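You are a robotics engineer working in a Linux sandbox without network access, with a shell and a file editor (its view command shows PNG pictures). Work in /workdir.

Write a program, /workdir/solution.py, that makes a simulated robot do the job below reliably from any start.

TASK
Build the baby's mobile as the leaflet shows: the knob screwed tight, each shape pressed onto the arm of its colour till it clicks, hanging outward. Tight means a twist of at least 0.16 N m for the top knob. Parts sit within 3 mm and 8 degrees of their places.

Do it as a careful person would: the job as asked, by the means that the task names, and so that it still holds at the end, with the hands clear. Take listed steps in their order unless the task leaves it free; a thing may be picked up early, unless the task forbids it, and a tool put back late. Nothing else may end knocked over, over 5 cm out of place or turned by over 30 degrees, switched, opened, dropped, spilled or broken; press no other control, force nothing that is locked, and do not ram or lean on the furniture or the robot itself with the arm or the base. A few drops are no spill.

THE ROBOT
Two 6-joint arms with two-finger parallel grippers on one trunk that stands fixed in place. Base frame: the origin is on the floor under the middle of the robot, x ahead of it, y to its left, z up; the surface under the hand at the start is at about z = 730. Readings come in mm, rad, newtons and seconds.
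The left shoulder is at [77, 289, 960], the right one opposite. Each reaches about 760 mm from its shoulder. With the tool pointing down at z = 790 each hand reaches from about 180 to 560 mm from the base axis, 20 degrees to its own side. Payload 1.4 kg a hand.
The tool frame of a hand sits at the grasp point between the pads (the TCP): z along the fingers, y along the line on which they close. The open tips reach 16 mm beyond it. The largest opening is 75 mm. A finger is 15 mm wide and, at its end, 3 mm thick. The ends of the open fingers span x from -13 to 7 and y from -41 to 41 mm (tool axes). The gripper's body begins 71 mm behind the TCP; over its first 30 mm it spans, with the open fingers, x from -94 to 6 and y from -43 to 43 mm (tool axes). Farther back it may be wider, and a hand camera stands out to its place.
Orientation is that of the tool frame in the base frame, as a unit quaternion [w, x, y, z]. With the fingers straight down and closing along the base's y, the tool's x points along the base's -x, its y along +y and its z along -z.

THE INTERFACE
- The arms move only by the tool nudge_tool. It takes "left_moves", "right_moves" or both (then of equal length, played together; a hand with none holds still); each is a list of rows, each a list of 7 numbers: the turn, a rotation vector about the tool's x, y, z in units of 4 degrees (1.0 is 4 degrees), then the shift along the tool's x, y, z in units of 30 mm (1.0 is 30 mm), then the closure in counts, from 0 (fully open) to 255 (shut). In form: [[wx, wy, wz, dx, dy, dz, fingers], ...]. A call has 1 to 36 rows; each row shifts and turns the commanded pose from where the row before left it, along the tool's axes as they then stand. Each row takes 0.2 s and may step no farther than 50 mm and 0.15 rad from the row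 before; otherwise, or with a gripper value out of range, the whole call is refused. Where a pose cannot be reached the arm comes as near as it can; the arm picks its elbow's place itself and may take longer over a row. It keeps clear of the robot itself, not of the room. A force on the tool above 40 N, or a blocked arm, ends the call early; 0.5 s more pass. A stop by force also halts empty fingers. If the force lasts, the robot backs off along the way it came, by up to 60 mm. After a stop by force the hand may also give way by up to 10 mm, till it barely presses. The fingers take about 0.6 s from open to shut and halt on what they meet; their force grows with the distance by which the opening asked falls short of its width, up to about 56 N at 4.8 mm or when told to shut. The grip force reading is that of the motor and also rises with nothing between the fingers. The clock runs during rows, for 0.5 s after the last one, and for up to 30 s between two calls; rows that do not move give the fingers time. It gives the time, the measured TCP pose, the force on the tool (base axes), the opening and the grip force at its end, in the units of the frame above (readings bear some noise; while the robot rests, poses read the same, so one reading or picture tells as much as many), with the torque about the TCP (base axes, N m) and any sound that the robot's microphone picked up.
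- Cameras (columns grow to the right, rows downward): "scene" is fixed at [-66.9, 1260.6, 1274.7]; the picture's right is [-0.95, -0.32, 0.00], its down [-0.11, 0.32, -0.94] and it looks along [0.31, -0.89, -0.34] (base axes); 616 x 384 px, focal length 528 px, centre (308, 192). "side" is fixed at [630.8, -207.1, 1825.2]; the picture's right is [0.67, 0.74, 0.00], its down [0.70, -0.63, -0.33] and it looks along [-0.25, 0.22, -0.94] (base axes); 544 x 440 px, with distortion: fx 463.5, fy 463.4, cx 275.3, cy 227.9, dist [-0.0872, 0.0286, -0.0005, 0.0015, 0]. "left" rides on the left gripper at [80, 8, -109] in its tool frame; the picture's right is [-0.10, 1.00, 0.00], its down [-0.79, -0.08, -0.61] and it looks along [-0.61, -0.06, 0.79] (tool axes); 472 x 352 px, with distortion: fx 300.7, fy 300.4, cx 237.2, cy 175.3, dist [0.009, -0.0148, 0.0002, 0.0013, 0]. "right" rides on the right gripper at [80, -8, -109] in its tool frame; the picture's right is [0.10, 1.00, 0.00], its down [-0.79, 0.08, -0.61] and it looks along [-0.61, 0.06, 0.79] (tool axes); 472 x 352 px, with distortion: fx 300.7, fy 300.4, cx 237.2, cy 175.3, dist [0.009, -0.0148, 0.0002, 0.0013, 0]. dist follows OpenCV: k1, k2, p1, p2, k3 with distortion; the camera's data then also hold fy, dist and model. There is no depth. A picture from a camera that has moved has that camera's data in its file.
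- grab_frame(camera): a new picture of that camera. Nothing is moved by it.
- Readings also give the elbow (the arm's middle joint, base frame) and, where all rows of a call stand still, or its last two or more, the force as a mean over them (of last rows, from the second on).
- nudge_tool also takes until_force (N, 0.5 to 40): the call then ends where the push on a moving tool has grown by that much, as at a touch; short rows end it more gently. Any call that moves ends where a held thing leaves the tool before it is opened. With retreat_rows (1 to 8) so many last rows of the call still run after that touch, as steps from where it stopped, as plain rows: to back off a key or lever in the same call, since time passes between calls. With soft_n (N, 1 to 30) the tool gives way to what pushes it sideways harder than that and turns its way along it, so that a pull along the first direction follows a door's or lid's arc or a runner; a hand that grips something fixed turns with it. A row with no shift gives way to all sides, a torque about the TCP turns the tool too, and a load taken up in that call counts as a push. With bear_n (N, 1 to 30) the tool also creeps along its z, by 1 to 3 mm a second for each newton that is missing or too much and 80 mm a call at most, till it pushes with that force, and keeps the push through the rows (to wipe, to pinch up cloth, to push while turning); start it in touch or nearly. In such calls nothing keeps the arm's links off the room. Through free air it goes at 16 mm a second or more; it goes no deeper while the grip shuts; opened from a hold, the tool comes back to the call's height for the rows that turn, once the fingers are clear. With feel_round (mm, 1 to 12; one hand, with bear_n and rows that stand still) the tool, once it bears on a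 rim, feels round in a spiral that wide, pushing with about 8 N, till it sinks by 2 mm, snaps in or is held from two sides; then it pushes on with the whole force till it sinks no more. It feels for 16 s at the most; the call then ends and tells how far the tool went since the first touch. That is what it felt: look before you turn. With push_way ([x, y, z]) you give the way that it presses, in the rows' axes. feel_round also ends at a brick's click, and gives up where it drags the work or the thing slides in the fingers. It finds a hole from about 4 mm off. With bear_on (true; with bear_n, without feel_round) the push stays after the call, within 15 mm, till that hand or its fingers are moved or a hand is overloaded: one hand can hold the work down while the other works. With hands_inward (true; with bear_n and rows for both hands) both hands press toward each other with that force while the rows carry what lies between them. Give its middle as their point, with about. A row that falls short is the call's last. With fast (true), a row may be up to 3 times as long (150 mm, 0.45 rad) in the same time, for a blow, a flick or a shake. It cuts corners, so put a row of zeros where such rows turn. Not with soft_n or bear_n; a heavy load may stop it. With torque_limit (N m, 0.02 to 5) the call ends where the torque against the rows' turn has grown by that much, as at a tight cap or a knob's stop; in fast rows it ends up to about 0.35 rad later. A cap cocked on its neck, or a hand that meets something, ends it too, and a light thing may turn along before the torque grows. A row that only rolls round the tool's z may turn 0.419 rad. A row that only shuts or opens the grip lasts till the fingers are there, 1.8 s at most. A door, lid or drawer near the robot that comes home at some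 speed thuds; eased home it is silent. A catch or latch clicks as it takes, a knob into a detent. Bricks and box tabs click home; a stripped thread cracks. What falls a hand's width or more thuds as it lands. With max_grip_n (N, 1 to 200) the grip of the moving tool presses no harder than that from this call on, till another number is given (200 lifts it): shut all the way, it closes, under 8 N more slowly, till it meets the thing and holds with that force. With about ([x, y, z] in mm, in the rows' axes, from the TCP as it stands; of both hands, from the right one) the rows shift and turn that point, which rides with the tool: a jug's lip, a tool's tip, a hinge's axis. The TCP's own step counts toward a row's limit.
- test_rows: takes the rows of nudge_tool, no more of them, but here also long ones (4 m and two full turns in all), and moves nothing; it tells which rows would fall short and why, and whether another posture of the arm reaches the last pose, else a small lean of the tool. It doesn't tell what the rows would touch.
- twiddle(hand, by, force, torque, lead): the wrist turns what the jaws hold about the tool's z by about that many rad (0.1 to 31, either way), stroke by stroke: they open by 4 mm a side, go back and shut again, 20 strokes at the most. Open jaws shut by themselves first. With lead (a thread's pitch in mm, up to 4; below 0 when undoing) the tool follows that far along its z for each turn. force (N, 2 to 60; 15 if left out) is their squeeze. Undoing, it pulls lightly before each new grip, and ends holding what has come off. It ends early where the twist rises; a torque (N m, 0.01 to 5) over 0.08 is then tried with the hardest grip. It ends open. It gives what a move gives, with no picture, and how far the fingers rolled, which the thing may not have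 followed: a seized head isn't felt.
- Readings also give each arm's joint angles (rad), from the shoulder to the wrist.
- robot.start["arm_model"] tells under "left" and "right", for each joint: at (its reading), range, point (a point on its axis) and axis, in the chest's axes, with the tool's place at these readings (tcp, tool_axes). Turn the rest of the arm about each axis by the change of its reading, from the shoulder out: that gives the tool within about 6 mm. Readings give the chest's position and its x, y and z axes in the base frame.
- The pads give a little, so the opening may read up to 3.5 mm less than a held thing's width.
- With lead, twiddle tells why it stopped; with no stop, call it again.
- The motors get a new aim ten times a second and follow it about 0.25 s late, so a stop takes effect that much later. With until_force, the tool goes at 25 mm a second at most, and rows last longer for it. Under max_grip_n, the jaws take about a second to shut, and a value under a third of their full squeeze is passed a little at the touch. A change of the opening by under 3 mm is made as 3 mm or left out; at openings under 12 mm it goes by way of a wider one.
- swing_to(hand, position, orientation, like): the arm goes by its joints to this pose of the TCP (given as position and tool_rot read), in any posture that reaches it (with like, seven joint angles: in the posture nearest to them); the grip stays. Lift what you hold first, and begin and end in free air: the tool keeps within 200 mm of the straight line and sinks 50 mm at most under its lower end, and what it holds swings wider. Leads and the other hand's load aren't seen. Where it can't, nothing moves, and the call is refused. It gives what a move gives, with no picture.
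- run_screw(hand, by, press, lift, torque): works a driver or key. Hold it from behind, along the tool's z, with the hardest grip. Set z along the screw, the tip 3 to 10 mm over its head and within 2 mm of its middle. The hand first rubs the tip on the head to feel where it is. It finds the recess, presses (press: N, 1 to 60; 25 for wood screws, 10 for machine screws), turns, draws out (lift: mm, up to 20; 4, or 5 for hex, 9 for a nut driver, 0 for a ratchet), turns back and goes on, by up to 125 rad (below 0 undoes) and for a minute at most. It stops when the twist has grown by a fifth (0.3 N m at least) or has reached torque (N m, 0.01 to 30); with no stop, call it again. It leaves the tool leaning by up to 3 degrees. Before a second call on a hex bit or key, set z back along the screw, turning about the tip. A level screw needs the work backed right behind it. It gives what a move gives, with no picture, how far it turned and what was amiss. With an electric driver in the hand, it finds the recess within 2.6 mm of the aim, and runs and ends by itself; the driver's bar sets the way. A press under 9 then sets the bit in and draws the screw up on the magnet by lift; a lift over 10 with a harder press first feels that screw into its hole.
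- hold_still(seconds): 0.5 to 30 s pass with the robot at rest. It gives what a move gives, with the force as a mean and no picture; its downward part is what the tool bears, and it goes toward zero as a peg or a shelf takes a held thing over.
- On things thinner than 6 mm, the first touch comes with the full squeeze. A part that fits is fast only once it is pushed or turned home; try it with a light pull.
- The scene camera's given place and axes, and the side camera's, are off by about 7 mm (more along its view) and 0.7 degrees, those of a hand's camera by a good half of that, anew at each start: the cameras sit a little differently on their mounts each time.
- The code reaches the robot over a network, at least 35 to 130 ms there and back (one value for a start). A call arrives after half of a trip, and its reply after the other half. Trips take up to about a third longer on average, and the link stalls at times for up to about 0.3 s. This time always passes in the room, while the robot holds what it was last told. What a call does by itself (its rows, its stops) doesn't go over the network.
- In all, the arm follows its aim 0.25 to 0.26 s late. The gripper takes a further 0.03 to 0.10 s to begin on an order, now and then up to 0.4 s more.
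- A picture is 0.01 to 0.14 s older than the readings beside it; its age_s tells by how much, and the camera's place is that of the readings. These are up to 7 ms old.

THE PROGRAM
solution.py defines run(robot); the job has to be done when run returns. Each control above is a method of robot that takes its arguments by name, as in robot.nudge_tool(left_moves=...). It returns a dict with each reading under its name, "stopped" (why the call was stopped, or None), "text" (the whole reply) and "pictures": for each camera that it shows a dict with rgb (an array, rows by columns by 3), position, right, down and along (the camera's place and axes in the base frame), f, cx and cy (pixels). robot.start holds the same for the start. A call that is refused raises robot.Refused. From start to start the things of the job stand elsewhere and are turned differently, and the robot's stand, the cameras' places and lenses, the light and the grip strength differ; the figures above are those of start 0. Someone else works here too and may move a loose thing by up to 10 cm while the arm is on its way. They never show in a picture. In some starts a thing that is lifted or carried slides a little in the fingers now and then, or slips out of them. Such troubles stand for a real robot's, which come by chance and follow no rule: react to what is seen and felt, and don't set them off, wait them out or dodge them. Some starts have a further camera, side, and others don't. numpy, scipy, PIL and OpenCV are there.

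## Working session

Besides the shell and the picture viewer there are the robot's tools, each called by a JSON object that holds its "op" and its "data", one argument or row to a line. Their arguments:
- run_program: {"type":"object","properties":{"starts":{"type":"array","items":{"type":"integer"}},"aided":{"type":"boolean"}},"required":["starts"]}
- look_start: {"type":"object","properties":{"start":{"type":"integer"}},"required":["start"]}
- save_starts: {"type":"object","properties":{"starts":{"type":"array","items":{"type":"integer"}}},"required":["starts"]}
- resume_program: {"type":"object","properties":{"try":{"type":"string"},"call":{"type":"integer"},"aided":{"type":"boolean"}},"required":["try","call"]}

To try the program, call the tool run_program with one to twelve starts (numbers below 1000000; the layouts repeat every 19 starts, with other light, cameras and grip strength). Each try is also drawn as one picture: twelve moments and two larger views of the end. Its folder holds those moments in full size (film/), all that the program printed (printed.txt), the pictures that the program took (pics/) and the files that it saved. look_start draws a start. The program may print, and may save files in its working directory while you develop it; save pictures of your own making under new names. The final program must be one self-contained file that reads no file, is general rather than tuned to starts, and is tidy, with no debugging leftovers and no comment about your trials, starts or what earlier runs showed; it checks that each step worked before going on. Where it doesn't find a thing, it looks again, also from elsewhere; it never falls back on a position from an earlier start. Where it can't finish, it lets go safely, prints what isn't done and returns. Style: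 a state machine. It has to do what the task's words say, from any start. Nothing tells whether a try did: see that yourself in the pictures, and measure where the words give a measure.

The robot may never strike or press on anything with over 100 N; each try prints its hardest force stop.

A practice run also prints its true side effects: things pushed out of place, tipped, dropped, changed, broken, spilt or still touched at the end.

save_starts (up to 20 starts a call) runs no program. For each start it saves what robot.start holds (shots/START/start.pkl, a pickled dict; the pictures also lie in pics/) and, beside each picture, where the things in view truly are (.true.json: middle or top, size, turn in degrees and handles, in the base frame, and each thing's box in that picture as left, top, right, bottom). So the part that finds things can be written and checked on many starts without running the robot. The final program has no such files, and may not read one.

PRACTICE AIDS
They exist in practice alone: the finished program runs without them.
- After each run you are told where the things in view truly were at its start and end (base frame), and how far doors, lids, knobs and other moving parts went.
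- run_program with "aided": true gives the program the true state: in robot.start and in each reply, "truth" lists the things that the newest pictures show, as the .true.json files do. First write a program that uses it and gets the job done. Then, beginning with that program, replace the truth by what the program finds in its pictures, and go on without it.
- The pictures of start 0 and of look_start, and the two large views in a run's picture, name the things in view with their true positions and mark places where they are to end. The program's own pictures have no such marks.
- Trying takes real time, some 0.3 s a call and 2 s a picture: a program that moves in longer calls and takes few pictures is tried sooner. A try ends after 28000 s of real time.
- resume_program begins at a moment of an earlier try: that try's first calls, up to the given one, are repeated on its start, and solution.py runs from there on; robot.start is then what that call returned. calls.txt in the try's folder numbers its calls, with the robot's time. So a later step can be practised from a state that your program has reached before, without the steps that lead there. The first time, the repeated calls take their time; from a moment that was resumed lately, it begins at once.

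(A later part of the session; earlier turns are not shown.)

```bash
cd /workdir && cat src/d_est.py src/f_plan.py
```

```text
# ---------------------------------------------------------------------------------------------------------------------
# What is known: a Kalman filter over the things' poses and the arms' errors

BASE_ERROR = np.diag(np.array([14, 4, 6, 0.3 * DEGREE, 0.5 * DEGREE, 0.3 * DEGREE]) ** 2)
JOINT_ERROR = np.diag((np.array([0.7, 0.9, 1.2, 2.3, 2.3, 2.3]) * DEGREE) ** 2)
SLACK = spread(0.7, 0.7, 0.14, 0.14)
PLAY = spread(0.2, 0.2, 0.05, 0.05)


class World:
    """Each entry of the state has six numbers: a twist on a pose, or an amount for each joint of an arm.

    A thing's pose is kept relative to its parent: None for the room, a side for a hand, or another thing. An arm's
    true pose follows from its readings by the errors of its base, its joints' offsets, their sag under weight and a
    slack that stands for all the rest and is forgotten as the arm moves on.
    """

    def __init__(self):
        errors = [(side, error) for side in SIDES for error in ("base", "offset", "sag", "slack", "camera")]
        self.slot = {key: slice(6 * k, 6 * k + 6) for k, key in enumerate(errors + list(MODELS))}
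        self.cov = np.zeros((6 * len(self.slot),) * 2)
        self.value, self.parent, self.joints, self.opening = {}, {}, {}, {}
        self.clutter, self.best_view = [], {}
        for side in SIDES:
            self.reset((side, "base"), frame((0, 0, -2.5), LEFT * -0.7 * DEGREE), BASE_ERROR)
            self.reset((side, "offset"), np.zeros(6), JOINT_ERROR)
            self.reset((side, "sag"), np.array([0, 0.03, 0.06, 0.5, 1.1, 0]) * DEGREE,
                       np.diag((np.array([0, 0.04, 0.1, 0.4, 0.5, 0]) * DEGREE) ** 2))
            self.reset((side, "slack"), np.eye(4), SLACK)
            self.reset((side, "camera"), camera_mount(side), spread(2.6, 5, 0.3, 0.3))
            self.parent[side, "camera"] = side

    def __contains__(self, name):
        return name in self.parent

    def things(self):
        return [name for name in MODELS if name in self]

    def children(self, parent):
        return [name for name in self.things() if self.parent[name] == parent]

    def root(self, name):
        """The thing that this one is built on, or itself."""
        return self.root(self.parent[name]) if self.parent[name] in MODELS else name

    def reset(self, key, value, cov):
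        slot = self.slot[key]
        self.value[key] = value
        self.cov[slot], self.cov[:, slot] = 0, 0
        self.cov[slot, slot] = cov

    def add(self, name, parent, pose, cov):
        self.parent[name], self.best_view[name] = parent, 0
        self.reset(name, pose, cov)

    def forget(self, name):
        for child in self.children(name):
            self.forget(child)
        self.parent.pop(name, None)

    def loosen(self, key, cov):
        self.cov[self.slot[key], self.slot[key]] += cov

    def distrust(self, side):
        self.loosen((side, "base"), 0.2 * BASE_ERROR)
        self.loosen((side, "offset"), 0.2 * JOINT_ERROR)

    def read(self, side, joints, opening):
        """Takes in an arm's new readings."""
        travel = norm(joints - self.joints.get(side, joints))
        self.joints[side], self.opening[side] = joints, opening
        if travel > 0.002:
            key, kept = (side, "slack"), np.exp(-travel / 0.7)
            self.value[key] = untwist(kept * twist(self.value[key]))
            self.cov[self.slot[key]] *= kept
            self.cov[:, self.slot[key]] *= kept
            self.loosen(key, (1 - kept ** 2) * SLACK + min(1.0, travel / 0.03) * PLAY)

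    def base(self, side):
        return frame(SHOULDERS[side]) @ self.value[side, "base"] @ frame(-SHOULDERS[side])

    def bend(self, side, joints):
        return self.value[side, "offset"] + self.value[side, "sag"] * weight_torques(side, joints)

    def joints_for(self, side, pose):
        """The readings at which the tool truly has this pose."""
        true = arm_joints(side, inverse(self.base(side)) @ pose @ inverse(self.value[side, "slack"]))
        return true - self.bend(side, true - self.value[side, "offset"])

    def rough_joints(self, side, poses):
        """As joints_for, for an array of poses and to within a degree."""
        return arm_joints(side, inverse(self.base(side)) @ poses) - self.bend(side, self.joints[side])

    def chain(self, side, joints):
        """Where the joints and the tool truly are at these readings."""
        base = self.base(side)
        points, axes, tool = arm_chain(side, joints + self.bend(side, joints))
        return carried(base, points), axes @ base[:3, :3].T, base @ tool @ self.value[side, "slack"]

    def pose(self, key):
        if key is None:
            return np.eye(4)
        if key in SIDES:
            return self.chain(key, self.joints[key])[2]
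        return self.pose(self.parent[key]) @ self.value[key]

    def relative(self, viewer, key):
        return inverse(self.pose(viewer)) @ self.pose(key)

    def slope(self, key):
        """How the pose of a thing, a tool or a camera changes with the state, as a twist in its own frame."""
        slope = np.zeros((6, len(self.cov)))
        if key in SIDES:
            points, axes, tool = self.chain(key, self.joints[key])
            by_joint = adjoint(inverse(tool)) @ np.hstack([np.cross(points, axes), axes]).T
            slope[:, self.slot[key, "base"]] = adjoint(inverse(tool) @ self.base(key) @ frame(SHOULDERS[key]))
            slope[:, self.slot[key, "offset"]] = by_joint
            slope[:, self.slot[key, "sag"]] = by_joint * weight_torques(key, self.joints[key])
            slope[:, self.slot[key, "slack"]] = np.eye(6)
        elif key is not None:
            slope = adjoint(inverse(self.value[key])) @ self.slope(self.parent[key])
            slope[:, self.slot[key]] = np.eye(6)
        return slope

    def relative_slope(self, viewer, key):
        return self.slope(key) - adjoint(self.relative(key, viewer)) @ self.slope(viewer)

    def doubt(self, viewer, key):
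        """The covariance of one pose as seen from another."""
        slope = self.relative_slope(viewer, key)
        return slope @ self.cov @ slope.T

    def attach(self, name, parent, cov):
        """From now on the thing moves with another parent; cov tells how far it may have shifted in the change."""
        slope, pose, slot = self.relative_slope(parent, name), self.relative(parent, name), self.slot[name]
        self.cov[slot] = slope @ self.cov
        self.cov[:, slot] = self.cov @ slope.T
        self.parent[name], self.value[name] = parent, pose
        self.loosen(name, cov)

    def observe(self, viewer, key, pose, information, gradient=np.zeros(6)):
        """Takes in a measurement of one pose as seen from another: the Hessian and gradient of its cost near pose."""
        before, change = dict(self.value), np.zeros(len(self.cov))
        for _ in range(3):
            slope = self.relative_slope(viewer, key)
            reach = self.cov @ slope.T
            gain = reach @ np.linalg.inv(np.eye(6) + information @ slope @ reach)
            change = -gain @ (gradient + information @ (between(pose, self.relative(viewer, key)) - slope @ change))
            for entry, value in before.items():
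                step = change[self.slot[entry]]
                self.value[entry] = value + step if value.ndim == 1 else value @ untwist(step)
        self.cov -= gain @ information @ reach.T
        self.cov = (self.cov + self.cov.T) / 2

    def rest(self, name):
        """Takes in that a thing stands level on the ground."""
        pose = self.pose(name)
        level = turned(pose, swing(pose[:3, 2], UP))
        level[2, 3] = self.ground(pose[:3, 3])
        self.observe(None, name, level, np.linalg.inv(spread(1000, 0.3, 0.15, 1000)))

    def ground(self, points):
        """The height of the board or the table under each point."""
        if "board" not in self:
            return np.full(points.shape[:-1], BOARD_Z)
        on_board = (np.abs(carried(inverse(self.value["board"]), points)[..., :2]) < BOARD_HALF).all(-1)
        return np.where(on_board, BOARD_Z, TABLE_Z)


# ---------------------------------------------------------------------------------------------------------------------
# Keeping clear

STAND = np.array([-300.0, -460.0, 790.0]), np.array([165.0, 460.0, 858.0])
LEVERS = np.array([700, 700, 520, 320, 260, 170])  # how far a joint may move any point of the arm, for each rad
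FAR = 60.0


class Pieces:
    """A union of convex pieces, each given by its corners."""

    def __init__(self, pieces):
        planes = [np.unique(ConvexHull(corners).equations.round(3), axis=0) for corners in pieces]
        self.corners, self.planes = np.concatenate(pieces), np.concatenate(planes)
        self.starts = np.cumsum([0] + [len(each) for each in planes[:-1]])

    def distance(self, points):
        return np.maximum.reduceat(self.planes[:, :3] @ points.T + self.planes[:, 3:], self.starts).min(0)


def build_gripper():
    sections = finger_sections(0, 1)
    sections[-1][:, 2] = FINGER_REACH
    root = np.concatenate([sections[0], sections[0] - (0, 0, 14), sections[1]])
    finger = Pieces([np.concatenate(sections[2:]), np.concatenate(sections[1:3]) - (3, 0, 0), root])
    camera = put(frame((66, 0, -114), LEFT * 38 * DEGREE), box(-13, 13, -19, 19, -13, 13))
    body = [box(-96, 11, -51, 51, -109, -57), put(shift(-44), cylinder(31, -200, -90, 8)), camera,
            box(-20, 66, -12, 12, -126, -110)]
    return finger, Pieces([solid[0] for solid in body])


FINGER_PIECES, BODY_PIECES = build_gripper()


def finger_distance(points, opening):
    """How far points of the tool frame are from the fingers."""
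    return FINGER_PIECES.distance(np.column_stack([points[:, 0], np.abs(points[:, 1]) - opening / 2, points[:, 2]]))


def gripper_distance(points, opening):
    return np.minimum(finger_distance(points, opening), BODY_PIECES.distance(points))


def gripper_corners(opening):
    finger = FINGER_PIECES.corners + (0, opening / 2, 0)
    return np.concatenate([finger, finger * (1, -1, 1), BODY_PIECES.corners])


def link_balls(points, axes, sign):
    """Centres of balls that cover an arm from its shoulder to its wrist, and their radii."""
    lines = [np.linspace(points[k], points[k + 1], count, endpoint=False) for k, count in ((1, 5), (2, 6), (3, 2))]
    centres = np.vstack(lines + [points[4], points[4] + 55 * sign * axes[4]])
    return centres, np.array([55.0] * 9 + [48.0] * 2 + [42.0] * 4)


class Obstacles:
    """All that one arm has to keep clear of, with what it holds; poses may put things elsewhere, or nowhere."""

    def __init__(self, world, side, poses=None, other_arm=True):
        self.world, self.side = world, side
        poses = {name: world.pose(name) for name in world.things()} | (poses or {})
        clouds, balls = [np.zeros((1, 3))], [(centre[None], np.array([radius])) for centre, radius in world.clutter]
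        for name, pose in poses.items():
            holder = world.parent[world.root(name)] if name in world else None
            if pose is not None and holder != side and (other_arm or holder is None):
                shell = MODELS[name].shell
                clouds.append(carried(pose, shell[shell[:, 2] > 1] if name == "board" else shell))
        held = [carried(world.relative(side, name), MODELS[name].shell[::len(MODELS[name].shell) // 250 + 1])
                for name in world.things() if world.parent[world.root(name)] == side]
        self.load = np.concatenate(held) if held else None
        if other_arm:
            other = OTHER[side]
            points, axes, tool = world.chain(other, world.joints[other])
            clouds.append(carried(tool, gripper_model(round(world.opening[other])).shell))
            balls += [link_balls(points, axes, SIDES[other]),
                      (carried(tool, np.array([(66.0, 0, -114), (20, 0, -118), (-82, 0, -100)])), np.array([24.0, 20, 25]))]
        self.points = np.concatenate(clouds)
        self.tree = cKDTree(self.points)
        self.centres = np.concatenate([centres for centres, _ in balls] + [[(0, 0, 0)]])
        self.radii = np.concatenate([radii for _, radii in balls] + [[0]])

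    def off_ground(self, points):
        return points[:, 2] - self.world.ground(points)

    def off_fixed(self, points):
        """Distance from the robot's stand, from clutter and from the other arm's links."""
        stand = norm(np.maximum(np.maximum(STAND[0] - points, points - STAND[1]), 0), axis=1)
        return np.minimum(stand, (norm(points[:, None] - self.centres, axis=2) - self.radii).min(1))

    def roomy(self, tools, opening):
        """A quick and rough test of many poses of the tool: whether the gripper may be clear there."""
        balls = np.array([(0, opening / 2, 8, 22), (0, -opening / 2, 8, 22), (-15, 0, -35, 40), (-44, 0, -85, 62),
                          (-44, 0, -165, 52), (66, 0, -114, 34)])
        centres = (balls[:, :3] @ tools[:, :3, :3].transpose(0, 2, 1) + tools[:, None, :3, 3]).reshape(-1, 3)
        room = np.minimum(self.tree.query(centres, distance_upper_bound=70)[0], self.off_ground(centres))
        return (np.minimum(room, self.off_fixed(centres)).reshape(-1, len(balls)) > balls[:, 3]).all(1)

    def gaps(self, joints, opening):
        """The least gaps of the gripper to the ground, of the gripper to things, of the rest of the arm and of its load."""
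        points, axes, tool = self.world.chain(self.side, joints)
        corners = carried(tool, gripper_corners(opening))
        near = carried(inverse(tool), self.points)
        near = near[(np.abs(near - (-8, 0, -92)) < np.array([92, 65, 108]) + FAR / 2).all(1)]
        gripper = min(gripper_distance(near, opening).min(initial=FAR / 2),
                      (gripper_distance(carried(inverse(tool), self.centres), opening) - self.radii).min())
        centres, radii = link_balls(points, axes, SIDES[self.side])
        links = np.minimum(self.tree.query(centres, distance_upper_bound=120)[0], self.off_ground(centres))
        links = np.minimum(links, self.off_fixed(centres)) - radii
        rest, load = min(links[1:].min(), self.off_fixed(corners).min()), FAR
        if self.load is not None:
            held = carried(tool, self.load)
            load = min(self.tree.query(held, distance_upper_bound=FAR)[0].min(), self.off_ground(held).min(),
                       self.off_fixed(held).min())
        return np.array([self.off_ground(corners).min(), gripper, rest, load])

    def spare(self, joints, opening, margins):
        """By how much the gaps exceed these margins."""
        return (self.gaps(joints, opening) - margins).min() if leeway(joints) > -0.03 else -FAR

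    def free(self, start, end, opening, margins):
        """Whether the joints can go straight from start to end."""
        length, done = LEVERS @ np.abs(end - start) + 1e-6, 0.0
        while done < length:
            spare = self.spare(start + (end - start) * done / length, opening, margins)
            if spare < 0:
                return False
            done += 1.6 * (spare + max(2.0, 0.7 * margins.min()))
        return True

    def route(self, start, end, opening, margin=14.0):
        """Waypoints in joint space from start to end, or None. Two trees grow toward each other, then get pruned."""
        margins = np.minimum(margin, np.minimum(self.gaps(start, opening), self.gaps(end, opening)) - 1)
        if self.free(start, end, opening, margins):
            return [start, end]
        trees = [[[start]], [[end]]]
        for attempt in range(260):
            growing, other = trees[attempt % 2], trees[1 - attempt % 2]
            aim = start + (end - start) * RANDOM.uniform(-0.1, 1.1) + (0, -0.25, -0.1, 0.2, 0, 0)
            aim = np.clip(aim + RANDOM.normal(0, 0.15 + attempt / 400, 6), LOWEST + 0.05, HIGHEST - 0.05)
            branch = min(growing, key=lambda path: LEVERS @ np.abs(path[-1] - aim))
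            for part in (1, 0.4, 0.15):
                tip = branch[-1] + part * (aim - branch[-1])
                if self.spare(tip, opening, margins) > 0 and self.free(tip, branch[-1], opening, margins):
                    growing.append(branch + [tip])
                    partner = min(other, key=lambda path: LEVERS @ np.abs(path[-1] - tip))
                    if self.free(tip, partner[-1], opening, margins):
                        path = growing[-1] + partner[::-1]
                        return self.pruned(path if attempt % 2 == 0 else path[::-1], opening, margins)
                    break
        return None

    def pruned(self, path, opening, margins):
        for _ in range(2):
            fine = np.concatenate([np.linspace(a, b, 3, endpoint=False) for a, b in zip(path, path[1:])] + [path[-1:]])
            path, k = [fine[0]], 0
            while k < len(fine) - 1:
                k = next((j for j in range(len(fine) - 1, k + 1, -1) if self.free(fine[k], fine[j], opening, margins)), k + 1)
                path.append(fine[k])
            path = path[::-1]
        return path


# ---------------------------------------------------------------------------------------------------------------------
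# Grasps

Grasps = namedtuple("Grasps", "tools widths pinches costs")
FINGER_PLAY = 5.0  # how far each finger stands off a thing before and after it is gripped
# For each kind of part: the point that is pinched, the width there, the azimuths of the fingers' line, and a cost.
EVERY_15 = range(0, 360, 15)
PINCHES = {
    "foot": [((0, 0, 36), 44.4, EVERY_15, 0)],
    "mast": [((0, 0, z), width, range(start, 360, 60), cost + abs(z - 95) / 80)
             for z in (70, 95, 120, 145) for width, start, cost in ((20.1, 0, 0), (23.2, 30, 0.3))],
    "disc": [((0, 0, 5.5), 52, EVERY_15, 0)],
    "arm": [((0, 0, 6), 32.4, (60, 120, 240, 300), 0)] + [((x, 0, 6), 17.8, (90, 270), 0.4) for x in (-34, 34)],
    "knob": [((0, 0, 12), 29.2, EVERY_15, 0)],
    "shape": [((0, 0, 8), 18, (90 + turn, 270 + turn), abs(turn) / 60) for turn in (0, -20, 20, -40, 40)]}
# Where on the pads the pinched point may lie (x and z in the tool frame), and a cost.
PAD_POINTS = [(0, 7, 0), (0, 10, 0.1), (0.5, 12.5, 0.2), (3, 9, 0.3), (3, 12.5, 0.4), (-2.5, 12.5, 0.4)]


def kind(name):
    return "arm" if name in ARMS else "shape" if name in SHAPES else name


@lru_cache(maxsize=None)
def grasps_of(name):
    """The tool's poses in the part's frame at which only the pads touch it."""
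    shell, found = MODELS[name].shell[::2], []
    if name == "foot":
        shell = np.concatenate([shell, MODELS["mast"].shell[::2] + (BOSS_TOP - SOCKET_DEPTH) * UP])
    for point, width, azimuths, cost in PINCHES[kind(name)]:
        for azimuth in azimuths:
            for pitch in range(0, 360, 10):
                for x, z, pad_cost in PAD_POINTS:
                    tool = frame(point) @ spin(UP, azimuth - 90) @ spin(LEFT, pitch) @ shift(-x, 0, -z)
                    near = carried(inverse(tool), shell)
                    if BODY_PIECES.distance(near[::3]).min() > 6 and min(
                            finger_distance(near, width + extra).min() for extra in (1.6, 2 * FINGER_PLAY)) > 0.3:
                        found.append((tool, width, point, cost + pad_cost))
    return Grasps(*(np.array(column, float) for column in zip(*found)))


def posture_cost(joints):
    """Grows as the joints near their limits; infinite beyond them."""
    room = leeway(joints)
    return np.where(room > 0.05, 0.08 / np.maximum(room, 0.05), np.inf)


Transfer = namedtuple("Transfer", "side grasp width pinch goal cost")
BACK_OFF = 45.0  # how far along its fingers a hand comes in to a grasp, and leaves it
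LIFT = 35.0
GRASP_GAPS = np.array([0.8, 2.5, 10, -FAR])


class Planner:
    """Chooses the hand and the grasp with which a part can be taken at one pose and put down at another."""

    def __init__(self, world, name):
        self.world, self.name, self.grasps = world, name, grasps_of(name)
        self.obstacles = {side: Obstacles(world, side, dict.fromkeys([name] + world.children(name)), other_arm=False)
                          for side in SIDES}
        self.checked = {}

    def costs(self, side, pose, rise, back=BACK_OFF):
        """For each grasp, how awkward it is at this pose of the part, by the arm's reach and the ground alone."""
        tools = pose @ self.grasps.tools
        cost = np.max([posture_cost(self.world.rough_joints(side, each))
                       for each in (tools, shift(z=rise) @ tools, tools @ shift(z=-back))], 0)
        lowest = (tools[:, 2, :3] @ gripper_corners(0).T).min(1) + tools[:, 2, 3]
        lowest -= np.abs(tools[:, 2, 1]) * (self.grasps.widths / 2 + FINGER_PLAY)
        ground = self.world.ground(carried(pose, MODELS[self.name].middle))
        return np.where(lowest > ground - 12, cost + 0.2 * (lowest < ground + 1.5) + 2 * (lowest < ground + 0.8), np.inf)

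    def clear(self, side, pose, rise, k, back=BACK_OFF):
        """Whether the hand is clear of everything at this grasp, on its way in and on its way up."""
        key = side, pose.tobytes(), k
        if key not in self.checked:
            tool, opening = pose @ self.grasps.tools[k], self.grasps.widths[k] + 2 * FINGER_PLAY
            poses = [tool] + [way for part in (0.3, 0.65, 1)
                              for way in (tool @ shift(z=-part * back), shift(z=part * rise) @ tool)]
            self.checked[key] = all(self.obstacles[side].spare(self.world.joints_for(side, each), opening, GRASP_GAPS) > 0
                                    for each in poses)
        return self.checked[key]

    def transfer(self, start, goals, rise, liking, sides=SIDES, back=BACK_OFF):
        """The best transfer from start to one of the goals, or None; liking gives further costs of the grasps."""
        options = []
        for side in sides:
            taking = self.grasps.costs + self.costs(side, start, LIFT)
            for goal in goals:
                costs = taking + self.costs(side, goal, rise, back) + liking(side, start, goal, self.grasps)
                options += [(costs[k], side, goal, k) for k in np.flatnonzero(np.isfinite(costs))]
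        for cost, side, goal, k in sorted(options, key=lambda option: option[0])[:1500]:
            if self.clear(side, start, LIFT, k) and self.clear(side, goal, rise, k, back):
                return Transfer(side, self.grasps.tools[k], self.grasps.widths[k], self.grasps.pinches[k], goal, cost)
        return None
```

```bash
cd /workdir && cat src/g_move.py src/h_look.py
```

```text
# ---------------------------------------------------------------------------------------------------------------------
# Moving

# How far each joint trails its command while it moves, and how far it stands off it on average.
LAG = np.array([1.0, 4.0, 2.0, 9.0, 10.0, 12.0]) / 1000
DROOP = np.array([0.0, 0.0, -4.0, 0.0, 0.0, 0.0]) / 1000
STIFFNESS = np.array([300.0, 300.0, 300.0, 24.0, 24.0, 10.0])  # N m for each rad
VIEW_RISE = -17  # degrees by which a camera looks past its target, so that the fingers don't hide it
PARKED = np.array([-0.35, -0.1, 1.65, 1.5, np.pi / 2, 0])


class Setback(Exception):
    """A step has gone wrong, and the state machine has to take stock."""


class Cell:
    """The robot's two hands and what they know of the world."""

    def __init__(self, robot):
        self.robot, self.world = robot, World()
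        self.take(robot.start)
        self.hands = {side: Hand(self, side) for side in SIDES}

    def take(self, reply):
        self.reply = reply
        for side in SIDES:
            self.world.read(side, arm_joints(side, self.read_pose(side)), max(0.0, reply[side + "_opening"]))
        return reply

    def read_pose(self, side):
        w, x, y, z = self.reply[side + "_tool_rot"]
        return frame(self.reply[side + "_position"], Rotation.from_quat([x, y, z, w]).as_matrix())


class Hand:
    def __init__(self, cell, side):
        self.cell, self.world, self.side = cell, cell.world, side
        self.command, self.closure, self.heading, self.droop = cell.read_pose(side), 0, np.zeros(6), DROOP

    @property
    def other(self):
        return self.cell.hands[OTHER[self.side]]

    @property
    def pose(self):
        return self.world.pose(self.side)

    @property
    def joints(self):
        return self.world.joints[self.side]

    @property
    def opening(self):
        return self.world.opening[self.side]

    @property
    def force(self):
        reply = self.cell.reply
        return np.array(reply.get(self.side + "_mean force", reply[self.side + "_force"]), float)

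    def play(self, poses, rest=1, **options):
        """Sends the command through these poses, one a row, and lets it rest for some rows."""
        poses = [self.command] + list(poses)
        poses += poses[-1:] * rest
        steps = [between(a, b) for a, b in zip(poses, poses[1:])]
        rows = [[*(step[3:] / (4 * DEGREE)).round(5).tolist(), *(step[:3] / 30).round(5).tolist(), self.closure]
                for step in steps]
        for first in range(0, len(rows), 36):
            reply = self.cell.take(self.cell.robot.nudge_tool(**{self.side + "_moves": rows[first:first + 36]}, **options))
            trouble = reply["stopped"] or next((reply[key] for key in reply if "out of reach" in key), None)
            if trouble:
                self.command = self.cell.read_pose(self.side)
                raise Setback(f"the {self.side} hand was stopped: {trouble}")
        self.command = poses[-1]
        return reply

    def resync(self):
        """After a call that has moved the command by an unknown amount, sets it anew to where the hand is."""
        self.command = tool_pose(self.side, self.joints + self.droop)
        x, y, z, w = Rotation.from_matrix(self.command[:3, :3]).as_quat().tolist()
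        self.cell.take(self.cell.robot.swing_to(hand=self.side, position=self.command[:3, 3].tolist(), orientation=[w, x, y, z],
                                                like=self.cell.reply[self.side + "_joint angles"]))

    def aim(self, joints, coming_from):
        """The command with which the joints come to rest at these readings."""
        self.heading = np.where(np.abs(joints - coming_from) > LAG / 2, np.sign(joints - coming_from), self.heading)
        return joints + self.droop + 0.8 * LAG * self.heading

    def learn(self, gain=0.5):
        """After a move through free air, notes how far the joints stand off their command."""
        offset = arm_joints(self.side, self.command) - self.joints - 0.8 * LAG * self.heading
        self.droop = self.droop + gain * (offset - self.droop)

    def make_room(self, joints, gap=45):
        """Parks the other hand, if it is empty and this one would come near it at these readings."""
        if not self.world.children(self.other.side):
            alone, both = (Obstacles(self.world, self.side, other_arm=flag).gaps(joints, self.opening) for flag in (False, True))
            if (both < np.minimum(alone, (0, FAR / 2, gap, gap)) - 0.1).any():
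                self.other.travel(PARKED, polite=True)

    def travel(self, joints, margin=14.0, polite=False):
        """Goes to these joint readings by a route that keeps clear of everything; if polite, the other hand stays."""
        if leeway(joints) < -0.03:
            raise Setback(f"out of the {self.side} hand's reach")
        if not polite:
            self.make_room(joints)
        path = Obstacles(self.world, self.side).route(self.joints, joints, self.opening, margin)
        if path is None and not polite and not self.world.children(self.other.side):
            self.other.travel(PARKED, polite=True)
            path = Obstacles(self.world, self.side).route(self.joints, joints, self.opening, margin / 2)
        if path is None:
            raise Setback(f"no way for the {self.side} hand")
        path = [arm_joints(self.side, self.command)] + path[1:-1] + [self.aim(joints, path[-2])]
        pace = 60 if self.world.children(self.side) else 85
        poses = []
        for start, end in zip(path, path[1:]):
            count = int(max(2, LEVERS @ np.abs(end - start) / pace))
            while True:
                parts = np.linspace(0, 1, count + 1)
                leg = [tool_pose(self.side, start + (end - start) * part) for part in
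                       0.5 * parts + 0.25 * (1 - np.cos(np.pi * parts))]
                steps = np.array([between(a, b) for a, b in zip(leg, leg[1:])])
                if norm(steps[:, :3], axis=1).max() < 45 and norm(steps[:, 3:], axis=1).max() < 0.14:
                    break
                count += 1
            poses += leg[1:]
        self.play(poses, rest=2)
        self.learn()

    def glide(self, command, step=12.0, **options):
        """Takes the command straight to another one, by this many mm a row."""
        change = between(self.command, command)
        count = int(max(norm(change[:3]) / step, norm(change[3:]) / (step / 200))) + 1
        return self.play([self.command @ untwist(change * k / count) for k in range(1, count + 1)], **options)

    def line(self, pose, step=12.0, free=True, **options):
        """Goes straight to a true pose; free tells that nothing will be touched there."""
        joints = self.world.joints_for(self.side, pose)
        if leeway(joints) < -0.03:
            raise Setback(f"out of the {self.side} hand's reach")
        self.glide(tool_pose(self.side, self.aim(joints, self.joints)), step, **options)
        if free:
            self.learn()

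    def pushing(self, pose, force, point=(0, 0, 0)):
        """The command with which the tool, held up at this true pose, pushes with a force at a point of its frame."""
        joints = self.world.joints_for(self.side, pose)
        if leeway(joints) < -0.03:
            raise Setback(f"out of the {self.side} hand's reach")
        points, axes, tool = self.world.chain(self.side, joints)
        torques = np.cross(axes, carried(tool, np.asarray(point, float)) - points) @ force / 1000
        return tool_pose(self.side, joints + self.droop + torques / STIFFNESS)

    def creep(self, change, gain=0.9):
        """Changes the joints by a little, with an extra for the friction in those that turn back."""
        if np.isnan(change).any():
            raise Setback(f"out of the {self.side} hand's reach")
        heading = np.where(np.abs(change) > LAG / 4, np.sign(change), self.heading)
        change, self.heading = gain * change + 0.7 * LAG * (heading - self.heading), heading
        self.glide(tool_pose(self.side, arm_joints(self.side, self.command) + change), 4)

    def settle(self, pose, point=(0, 0, 0), within=0.8, degrees=0.8, tries=6):
        """Corrects the command till a point of the tool frame is where the true pose has it. Gives the error left."""
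        point = np.asarray(point, float)
        for attempt in range(tries + 1):
            points, axes, tool = self.world.chain(self.side, self.joints)
            error = carried(pose, point) - carried(tool, point)
            askew = norm(between(tool, pose)[3:]) > degrees * DEGREE and attempt < tries - 2
            if attempt == tries or (norm(error * (1, 1, 0.6)) < within and not askew):
                return error
            if askew:
                change = self.world.joints_for(self.side, pose) - self.joints
            else:
                levers = np.cross(axes[:3], carried(tool, point) - points[:3])
                change = np.append(np.linalg.solve(levers @ levers.T + 900 * np.eye(3), levers @ error), np.zeros(3))
            self.creep(change)
            self.learn(0.3)

    def open(self, opening=FULL_OPENING):
        closure = int(np.clip(round(255 * (1 - opening / FULL_OPENING)), 0, 255))
        if closure != self.closure:
            self.closure = closure
            self.play([], rest=2)

    def grip(self, newtons=200):
        self.closure = 255
        self.play([], rest=5, max_grip_n=newtons)

    def sight(self):
        return Sight(self.world, self.side, self.cell.robot.grab_frame(camera=self.side)["pictures"][self.side])

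    def look(self, skip=()):
        sight = self.sight()
        sight.study(skip)
        return sight

    def vantage(self, targets, distances, direction=UP, within=60, avoid=(), through=()):
        """Joint readings from which the camera has a clear view of some points, or None.

        The view comes from near one direction and across those to avoid. The things named in through may be in its way.
        """
        world, targets = self.world, np.atleast_2d(targets)
        ways = RANDOM.normal(size=(40000, 3))
        ways /= norm(ways, axis=1, keepdims=True)
        ways = ways[ways @ unit(direction) > np.cos(within * DEGREE)][:6000]
        rolls = np.cross(ways, RANDOM.normal(size=ways.shape))
        rolls /= norm(rolls, axis=1, keepdims=True)
        lengths = RANDOM.uniform(*distances, len(ways))
        eyes = np.tile(np.eye(4), (len(ways), 1, 1))
        eyes[:, :3] = np.stack([rolls, np.cross(rolls, ways), -ways, targets.mean(0) + ways * lengths[:, None]], 2)
        tools = eyes @ spin(AHEAD, VIEW_RISE) @ inverse(world.value[self.side, "camera"])
        joints = world.rough_joints(self.side, tools)
        cost = (posture_cost(joints) + np.abs(np.nan_to_num(joints) - self.joints) @ LEVERS / 1500
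                + 1.5 * lengths / distances[0] + np.arccos(ways @ unit(direction)) / (within * DEGREE))
        for way in avoid:
            cost += 4 * np.maximum(0, np.abs(ways @ unit(way)) - 0.35)
        obstacles, screens = Obstacles(world, self.side), Obstacles(world, self.side, dict.fromkeys(through))
        order = np.argsort(cost)[:np.isfinite(cost).sum()]
        order = order[obstacles.roomy(tools[order], self.opening)]
        for k in order[:400]:
            lines = np.linspace(targets, eyes[k, :3, 3], 40)[3:-4].reshape(-1, 3)
            if screens.tree.query(lines, distance_upper_bound=8)[0].min() > 7 and screens.off_fixed(lines).min() > 5:
                if obstacles.spare(joints[k], self.opening, np.array([20, 20, 22, 20])) > 0:
                    return world.joints_for(self.side, tools[k])
        return None
# ---------------------------------------------------------------------------------------------------------------------
# Looking round

# Where the left hand's camera stands and what it looks at; the right hand's views are the mirror image.
OVERVIEW = (250, 300, 1130), (470, 300)
VIEWS = [((300, 200, 1080), (450, 30)), ((390, 230, 1040), (620, 150)), ((380, 380, 1050), (570, 470)),
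         ((300, 390, 1060), (330, 430)), ((300, 250, 1060), (320, 210))]


def view_joints(world, side, eye, target):
    """The readings at which a hand's camera stands at the eye and has the target in the middle of its view."""
    eye, target = (np.array(point) * (1, SIDES[side], 1) for point in (eye, (*target, BOARD_Z)))
    along = unit(target - eye)
    right = unit(np.cross(UP, target - SHOULDERS[side]))
    right = unit(right - along * (right @ along))
    camera = frame(eye, np.stack([right, np.cross(along, right), along], 1)) @ spin(AHEAD, -10)
    return np.clip(world.joints_for(side, camera @ inverse(world.value[side, "camera"])), LOWEST + 0.05, HIGHEST - 0.05)


def find_board(world, sights):
    """Puts the board over the felt that the pictures show, with its posts at the end where they fit best."""
    points = np.concatenate([sight.felt() for sight in sights])
    if len(points) < 500:
        return False
    corners = cv2.boxPoints(cv2.minAreaRect(points[:, :2].astype(np.float32))).astype(float)
    length = max(corners[1] - corners[0], corners[2] - corners[1], key=norm)
    best = 0, None
    for way in (length, -length):
        pose = frame((*corners.mean(0), BOARD_Z), UP * np.arctan2(way[1], way[0]))
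        world.add("board", None, pose, spread(30, 0.01, 0.01, 3))
        matches = [sight.compare("board") for sight in sights]
        best = max(best, (sum(match.support * match.length for match in matches if convincing(match)), pose),
                   key=lambda entry: entry[0])
    world.forget("board")
    if best[1] is not None:
        world.add("board", None, best[1], spread(30, 0.01, 0.01, 3))
    return "board" in world
```

```bash
cd /workdir && cat src/i_job.py dev/wrap.py dev/x1.py dev/dbg.py
```

```text
# ---------------------------------------------------------------------------------------------------------------------
# The job

ORDER = ["mast", "foot", *PARTS[2:]]
SIXTHS = [spin(UP, 60 * k) for k in range(6)]
STACK_TOP = MAST_SHOULDER + DISC_HEIGHT + 3 * ARM_HEIGHT
GRIPS = {"foot": 200, "mast": 200, "disc": 200, "arm": 200, "knob": 200, "shape": 200}


def liking(name):
    def costs(side, start, goal, grasps):
        taking, putting = (start @ grasps.tools)[:, 2, 2], (goal @ grasps.tools)[:, 2, 2]
        if name in ("mast", "foot"):
            return 0.5 * (1 + taking)
        if name == "knob":
            return np.where(putting < -0.998, 0, np.inf)
        return 1.5 * (2 + taking + putting)
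    return costs


class Job:
    def __init__(self, robot):
        self.cell = Cell(robot)
        self.world, self.hands = self.cell.world, self.cell.hands
        self.state, self.part, self.plan, self.done = "survey", None, None, []

    def step(self):
        self.state = getattr(self, self.state)()

    @property
    def hand(self):
        return self.hands[self.plan.side]

    def survey(self):
        world = self.world
        for hand in self.hands.values():
            hand.travel(view_joints(world, hand.side, *OVERVIEW))
        for hand in self.hands.values():
            hand.open(22)
            hand.sight().calibrate_mount()
            hand.open()
        sights = [hand.sight() for hand in self.hands.values()]
        for sight in sights:
            sight.calibrate_mount()
        if not find_board(world, sights):
            raise Setback("no board in sight")
        for sight in sights:
            self.take_in(sight)
        for hand in self.hands.values():
            for view in VIEWS:
                hand.travel(view_joints(world, hand.side, *view))
                self.take_in(hand.sight())
            hand.travel(PARKED)
        return "choose"

    def take_in(self, sight):
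        sight.study()
        sight.note_clutter()
        if "leaflet" not in self.world:
            sight.find_leaflet()

    def choose(self):
        self.part = next((name for name in ORDER if name not in self.done), None)
        return "prepare" if self.part else None

    def seats(self, name):
        """What a part goes onto, its possible poses on that, and from how high it has to be lowered."""
        if name == "mast":
            return "foot", [shift(z=BOSS_TOP - SOCKET_DEPTH) @ turn for turn in SIXTHS], SOCKET_DEPTH + 15
        if name == "disc":
            return "mast", [shift(z=MAST_SHOULDER) @ turn for turn in SIXTHS], STUD_TOP - MAST_SHOULDER + 12
        if name in ARMS:
            level = list(ARMS).index(name)
            height = MAST_SHOULDER + DISC_HEIGHT + level * ARM_HEIGHT
            turns = SIXTHS
            if level:
                below = self.world.value[list(ARMS)[0]]
                turns = [SIXTHS[(round(np.arctan2(below[1, 0], below[0, 0]) / (60 * DEGREE)) + level) % 6]]
            return "mast", [shift(z=height) @ turn for turn in turns], STUD_TOP - height + 12
        if name == "knob":
            return "mast", [shift(z=STUD_TOP - 4) @ spin(UP, yaw) for yaw in range(0, 360, 30)], 12

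    def sites(self):
        """Free places for the foot that both hands reach well, the best first."""
        world = self.world
        obstacles = Obstacles(world, "left", {"foot": None, "mast": None}, other_arm=False)
        spots = np.array([(x, y, BOARD_Z) for x in range(300, 520, 10) for y in range(-150, 151, 10)], float)
        room = cKDTree(obstacles.points[:, :2]).query(spots[:, :2])[0]
        tall = cKDTree(obstacles.points[obstacles.points[:, 2] > 790, :2]).query(spots[:, :2])[0]
        edge = (BOARD_HALF - np.abs(carried(inverse(world.pose("board")), spots)[:, :2])).min(1)
        left, right = (norm((spots - shoulder)[:, :2], axis=1) for shoulder in SHOULDERS.values())
        cost = (3 * np.maximum(0, np.minimum(left, right) - 370) + np.abs(left - 365) + np.abs(right - 450)
                + 0.5 * np.maximum(0, 150 - tall))
        cost[(room < FOOT_RADIUS + 22) | (edge < FOOT_RADIUS - 15)] = np.inf
        return spots[np.argsort(cost)[:np.isfinite(cost).sum()]]

    def prepare(self):
        world, name = self.world, self.part
        start, planner = world.pose(name), Planner(world, name)
        if name == "foot":
            site = self.sites()[0]
            goals = [frame(site, start[:3, :3]) @ spin(UP, yaw) for yaw in (0, -20, 20)]
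            self.plan = planner.transfer(start, goals, LIFT, liking(name))
        else:
            parent, seats, rise = self.seats(name)
            self.plan = planner.transfer(start, [world.pose(parent) @ seat for seat in seats], rise, liking(name), back=10 if name == 'knob' else BACK_OFF)
        log('plan', self.plan.side, self.plan.cost, self.plan.width, self.plan.pinch, 'z at pick', (start @ self.plan.grasp)[:3, 2], 'at goal', (self.plan.goal @ self.plan.grasp)[:3, 2], self.plan.goal[:3, 3])
        return "pick"

    def pick(self):
        world, name, plan, hand = self.world, self.part, self.plan, self.hand
        hand.open(min(FULL_OPENING, plan.width + 2 * FINGER_PLAY + 4))
        hand.travel(world.joints_for(hand.side, world.pose(name) @ plan.grasp @ shift(z=-BACK_OFF)))
        hand.look()
        hand.line(world.pose(name) @ plan.grasp @ shift(z=-22))
        hand.look()
        tool, pinch = world.pose(name) @ plan.grasp, carried(inverse(plan.grasp), plan.pinch)
        log('err', hand.settle(tool @ shift(z=-20), pinch, 1.2, 1.5, 3))
        hand.line(shift(z=1.5) @ tool, 8)
        log('err', hand.settle(tool, pinch, 1.0, 2.0, 3), hand.force)
        hand.look()
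        log('before grip', between(inverse(plan.grasp), world.relative(hand.side, name)))
        hand.grip(GRIPS[kind(name)])
        log('gripped', hand.opening, plan.width, hand.force)
        world.attach(name, hand.side, spread(1.5, 1.5, 2, 2))
        hand.line(shift(z=LIFT) @ hand.pose, 8, free=False)
        hand.learn(1.0)
        hand.look()
        log('lifted', hand.opening, hand.force, 'pinch', carried(world.value[name], plan.pinch), between(inverse(plan.grasp), world.value[name]), hand.droop * 1000)
        return "lay" if name == "foot" else "seat"

    def lay(self):
        world, name, plan, hand = self.world, self.part, self.plan, self.hand
        hand.travel(world.joints_for(hand.side, shift(z=LIFT) @ plan.goal @ inverse(world.value[name])))
        hand.look()
        tool = plan.goal @ inverse(world.value[name])
        hand.line(shift(z=6) @ tool)
        log('err', hand.settle(shift(z=6) @ tool, within=2, degrees=1.5, tries=3), hand.force)
        hand.droop = DROOP
        hand.line(shift(z=-1) @ tool, 4, free=False)
        log('down', hand.pose[:3, 3] - tool[:3, 3], hand.force)
        hand.open(plan.width + 2 * FINGER_PLAY + 4)
        world.attach(name, None, spread(3, 3, 3, 3))
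        world.rest(name)
        hand.line(hand.pose @ shift(z=-BACK_OFF))
        hand.look()
        log(errors(world, [name]), world.pose(name)[2])
        self.done.append(name)
        return "choose"

    def observe(self, hand, point, weak=None):
        """Looks at a point with the other hand, across a direction in which its place is least sure."""
        other = hand.other
        other.open()
        toward = unit((SHOULDERS[other.side] - point) * (1, 1, 0))
        joints = other.vantage(point, (170, 380), unit(0.8 * UP + toward), 70, [] if weak is None else [weak], (self.part, self.seats(self.part)[0]))
        log('vantage', joints)
        if joints is not None:
            other.travel(joints, polite=True)
        return other.look()

    def tool_over_seat(self, height):
        world, parent = self.world, self.seats(self.part)[0]
        return world.pose(parent) @ shift(z=height) @ self.seat_pose @ inverse(world.value[self.part])

    def misfit(self):
        return between(self.seat_pose, self.world.relative(self.seats(self.part)[0], self.part)) * (1, 1, 1, 57.3, 57.3, 57.3)

    def weakest(self):
        """The level direction in which the part's place over its seat is least sure, and the deviation in it."""
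        turn = self.world.pose(self.part)[:2, :3]
        values, vectors = np.linalg.eigh(turn @ self.world.doubt(self.seats(self.part)[0], self.part)[:3, :3] @ turn.T)
        return np.append(vectors[:, 1], 0), np.sqrt(values[1])

    def seat(self):
        world, name, plan, hand = self.world, self.part, self.plan, self.hand
        parent, seats, rise = self.seats(name)
        self.seat_pose = min(seats, key=lambda each: norm(between(world.pose(parent) @ each, plan.goal)[3:]))
        hand.travel(world.joints_for(hand.side, self.tool_over_seat(rise + 5)))
        hand.look()
        log('rel', self.misfit(), self.weakest())
        self.observe(hand, carried(world.pose(parent) @ self.seat_pose, UP * rise), self.weakest()[0])
        log('rel', self.misfit(), self.weakest())
        return "insert"

    def align(self, height):
        hand = self.hand
        hand.line(self.tool_over_seat(height), 6)
        for attempt in range(4):
            error = hand.settle(self.tool_over_seat(height), self.world.value[self.part][:3, 3], 0.6, 0.7, 4)
            self.world.loosen(self.part, spread(0.15, 0.15, 0.15, 0.15))
            if self.part != "mast":
                self.world.loosen("mast", 0.2 * WOBBLE)
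            hand.look()
            weak, doubt = self.weakest()
            if doubt > 0.45 and attempt == 0:
                self.observe(hand, self.world.pose(self.part)[:3, 3], weak)
            else:
                hand.other.look()
            log('align', error, self.misfit(), self.weakest())
            if norm(self.misfit()[:2]) < 0.7:
                break

    def mouth(self):
        return self.world.value[self.part][:3, 3]

    def push_home(self, entry):
        hand, height, stalls = self.hand, entry + 2, 0
        while height > max(0.8, entry - 12 if self.part != "mast" else 0) and stalls < 2:
            ahead = 2 if height > entry - 5 else min(8 if self.part == "mast" else 3, height)
            hand.glide(hand.pushing(self.tool_over_seat(height - ahead), -4 * UP, self.mouth()), 3)
            reached = self.misfit()[2]
            log('push', self.misfit(), hand.force)
            stalls, height = stalls + 1 if reached > height - 1 else 0, reached
        return height

    def insert(self):
        world, name, hand = self.world, self.part, self.hand
        parent = self.seats(name)[0]
        entry = SOCKET_DEPTH if name == "mast" else SPIGOT_TOP - self.seat_pose[2, 3]
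        if name != "mast":
            hand.settle(self.tool_over_seat(STUD_TOP - self.seat_pose[2, 3] + 6), self.mouth(), 0.8, 1.0, 4)
        for attempt in range(5):
            self.align(entry + 3.5)
            if self.push_home(entry) < (2.5 if name == 'mast' else entry - 5):
                break
        else:
            return None
        hand.line(self.tool_over_seat(self.misfit()[2]), 4, free=False)
        hand.open(self.plan.width + 2 * FINGER_PLAY + 4)
        world.add(name, parent, self.seat_pose, spread(0.2, 2 + self.misfit()[2] / 2, 0.7, 1.5))
        hand.line(hand.pose @ shift(z=-BACK_OFF))
        hand.look()
        hand.other.look()
        log('seated', self.misfit())
        self.done.append(name)
        return "choose"


# ======================================================= development wrapper (not part of the final program)
import base64, io, pickle, time, zlib, traceback, enum
np.set_printoptions(precision=2, suppress=True, linewidth=200)
TRUE={'foot':'weighted foot','mast':'mobile mast','disc':'hub disc','knob':'top knob','board':'green project board','leaflet':'baby mobile leaflet'}
TRUE.update({n:n.replace('/',' and ') for n in ARMS});TRUE.update({n:f'{c} hanging {n}' for n,c in SHAPES.items()})
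class _P(pickle.Pickler):
    def persistent_id(self,o):
        if isinstance(o,type) and globals().get(o.__name__) is o: return ('cls',o.__name__)
        if isinstance(o,enum.Enum): return ('enum',type(o).__name__,o.name)
        if isinstance(o,Dev): return ('robot',)
        return None
class _U(pickle.Unpickler):
    def persistent_load(self,p):
        return globals()[p[1]] if p[0]=='cls' else globals()[p[1]][p[2]] if p[0]=='enum' else globals().get('DEV')
def dumps(o):
    f=io.BytesIO();_P(f,4).dump(o);return zlib.compress(f.getvalue(),1)
def loads(b): return _U(io.BytesIO(zlib.decompress(b))).load()
def mstr(m): return 'None' if m is None else 's%.2f f%.2f c%.2f x%.0f L%.0f sh%.2f'%m[3:9]
class Dev:
    def __init__(self,robot,n=0):
        self.r,self.n,self.start,self.Refused=robot,n,robot.start,robot.Refused
        self.lines=[];self.pics=open('pics.pkl','wb');self.calls=[];self.truth={};self.t0=time.time();self.clock=0;self.job=None
    def __getattr__(self,name):
        f=getattr(self.r,name)
        def call(**kw):
            self.n+=1
            try: o=f(**kw)
            except self.Refused as e:
                log('REFUSED',name,e);raise
            self.clock=o.get('clock',self.clock)
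            for t in o.get('truth') or []: self.truth[t['name']]=t
            self.calls.append((self.n,name,kw,{k:v for k,v in o.items() if k!='pictures'}))
            extra=[l for l in o.get('text','').split('\n') if not l.startswith(('left','right','clock','chest','truth'))]
            extra+=[f'{k}: {o[k]}' for k in o if k.startswith(('left ','right ')) and 'allow a turn' not in k]
            if name!='grab_frame' and any(extra): log('  ',name,' | '.join(extra)[:400])
            return o
        return call
def log(*a):
    DEV.lines.append(f'[{DEV.n} {DEV.clock:.0f}s] '+' '.join(str(x) for x in a))
def say(*a):
    log(*a);_print(DEV.lines[-1])
_print=print
def errors(w,names=None):
    T=DEV.truth
    if TRUE['board'] not in T or 'board' not in w: return ''
    B=T[TRUE['board']];G=frame((*B['centre'][:2],739),UP*B['yaw']*DEGREE)@inverse(w.pose('board'))
    return '; '.join(f"{n} {(carried(G@w.pose(n),MODELS[n].middle)-T[TRUE[n]]['centre']).round().astype(int)}" for n in names or w.things() if n in w and TRUE[n] in T and n!='board')
_sight_init=Sight.__init__
def _init(self,world,side,shot):
    self.number=DEV.n
    pickle.dump((DEV.n,side,dumps(world),{k:v for k,v in shot.items() if k!='rgb'},cv2.imencode('.png',np.asarray(shot['rgb']))[1],dict(DEV.truth)),DEV.pics);DEV.pics.flush()
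    _sight_init(self,world,side,shot)
_study=Sight.study
def _st(self,*a,**k):
    had=set(self.world.things());t=time.process_time();_study(self,*a,**k);now=set(self.world.things())
    log(f'look#{self.number}',self.side,'%.1fs'%(time.process_time()-t),' '.join(f"{n.split('/')[0]}:{m.support:.2f}/{m.surprise:.0f}" for n,m in self.matches.items()),
        *[f'| MISS {n} {mstr(m)}' for n,m in self.missed.items()],*[f'| FOUND {n}' for n in now-had],*[f'| FORGOT {n}' for n in had-now])
def run(robot):
    global DEV
    Sight.__init__=_init;Sight.study=_st
    DEV=Dev(robot,RESUME[0] if RESUME else 0);cks={}
    try:
        if RESUME:
            job=loads(base64.b64decode(RESUME[1]));job.cell.take(robot.start)
        else: job=Job(DEV)
        DEV.job=job
        if 'prelude' in globals(): prelude(job)
        if 'experiment' in globals() and RESUME and not EXP_AT: experiment(job)
        else:
          while job.state is not None:
            if EXP_AT and EXP_AT(job):
                if 'experiment' in globals(): experiment(job)
                break
            log('==',job.state,getattr(job,'part',''),'real %.0f'%(time.time()-DEV.t0))
            job.step();cks[DEV.n]=dumps(job)
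        cks[DEV.n]=dumps(job)
        log(errors(job.world))
    except Exception as e:
        say(traceback.format_exc()[-900:])
        try: cks[DEV.n]=dumps(job)
        except Exception: pass
    finally:
        _print('calls',DEV.n,'clock %.0f'%DEV.clock,'real %.0f'%(time.time()-DEV.t0),'cpu %.0f'%time.process_time())
        open('log.txt','w').write('\n'.join(DEV.lines)+'\n');pickle.dump(cks,open('cks.pkl','wb'));pickle.dump(DEV.calls,open('calls.pkl','wb'));DEV.pics.close()
RESUME=None
EXP_AT=None
def tw(j,**k):
    h=j.hand;o=j.cell.take(DEV.twiddle(hand=h.side,**k))
    log('tw',k,'pos',h.pose[:3,3],'q',h.joints,h.force,o[h.side+'_wrist_torque'],h.opening)
    j.world.loosen('knob',spread(0.2,2,0.5,1));j.world.loosen('mast',WOBBLE)
    h.other.look();log([(n,DEV.truth[TRUE[n]]['centre'],DEV.truth[TRUE[n]]['yaw']) for n in ('knob','mast','foot','orange/purple arm') if TRUE[n] in DEV.truth],'est',j.misfit())
def experiment(j):
    h=j.hand;w=j.world;o=h.other
    p=w.pose('knob')[:3,3];o.travel(o.vantage(p,(300,400),unit([-0.3,-1,0.3]),40,(),('knob','mast',*ARMS)));o.look()
    j.observe=lambda *a:o.look()
    h.line(j.tool_over_seat(9),4)
    for k in range(5):
        j.seat_pose=j.seat_pose@spin(UP,30);h.line(j.tool_over_seat(9),12)
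    j.align(7)
    for k in range(6):
        h.creep(w.joints_for(h.side,j.tool_over_seat(j.misfit()[2]-2))-h.joints);log('down',j.misfit(),h.force)
        if h.force[2]>4 and j.misfit()[2]<2: break
    log(h.pose[:3,3],h.joints)
    w.add('knob','mast',shift(z=205.3),spread(0.5,1,2,1))
    del j.observe
    for k in range(2):
        tw(j,by=6.28,lead=1.0,force=15,torque=0.2)
import sys,glob
sys.path.insert(0,'/workdir')
from mont import mont
class _D: n=0;clock=0;lines=[];truth={}
DEV=_D()
def log(*a): print(*a)
def overlay(s,scale=2,names=None,crop=None,dots=True):
    im=cv2.resize((255*s.picture.rgb[:LAST_ROW+20,:,::-1]**.8).astype(np.uint8),None,fx=scale,fy=scale,interpolation=cv2.INTER_CUBIC)
    for n in (names or s.world.things()) if dots else []:
        if n not in s.world: continue
        T=s.world.relative(s.camera,n);o=s.picture.outline(MODELS[n],T,s.screens(n,T))
        if len(o.points)==0: continue
        for u,k in zip(s.picture.pixels(carried(T,o.points)),o.outer):
            cv2.circle(im,tuple(np.round((u+.5)*scale-.5).astype(int).tolist()),1 if scale>2.5 else 0,((255,0,255) if k else (255,255,0)) if n in s.matches else (0,0,255),-1)
    if crop: im=im[int(crop[1]*scale):int(crop[3]*scale),int(crop[0]*scale):int(crop[2]*scale)]
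    return im
PAL=np.array([(0,0,0),(0,90,0),(110,170,210),(255,255,255),(180,160,255),(0,0,255),(0,130,255),(0,255,255),(170,200,0),(255,80,0),(200,0,150),(128,128,128)],np.uint8)
def middle_of(w,n): return carried(w.pose(n),MODELS[n].middle)
def rundir(r): return sorted(glob.glob(f'/workdir/runs/{r}*'))[0]
def pics_of(r):
    f=open(rundir(r)+'/pics.pkl','rb');out={}
    while True:
        try: e=pickle.load(f)
        except EOFError: return out
        out[e[0]]=e
def sight_of(e,world=None):
    w=loads(e[2])
    if world is not None:
        for s in SIDES: world.read(s,w.joints[s],w.opening[s])
        w=world
    DEV.truth=e[5]
    return Sight(w,e[1],dict(e[3],rgb=cv2.imdecode(e[4],1)))
def job_of(r,n):
    c=pickle.load(open(rundir(r)+'/cks.pkl','rb'));return loads(c[max(k for k in c if k<=n)])
```

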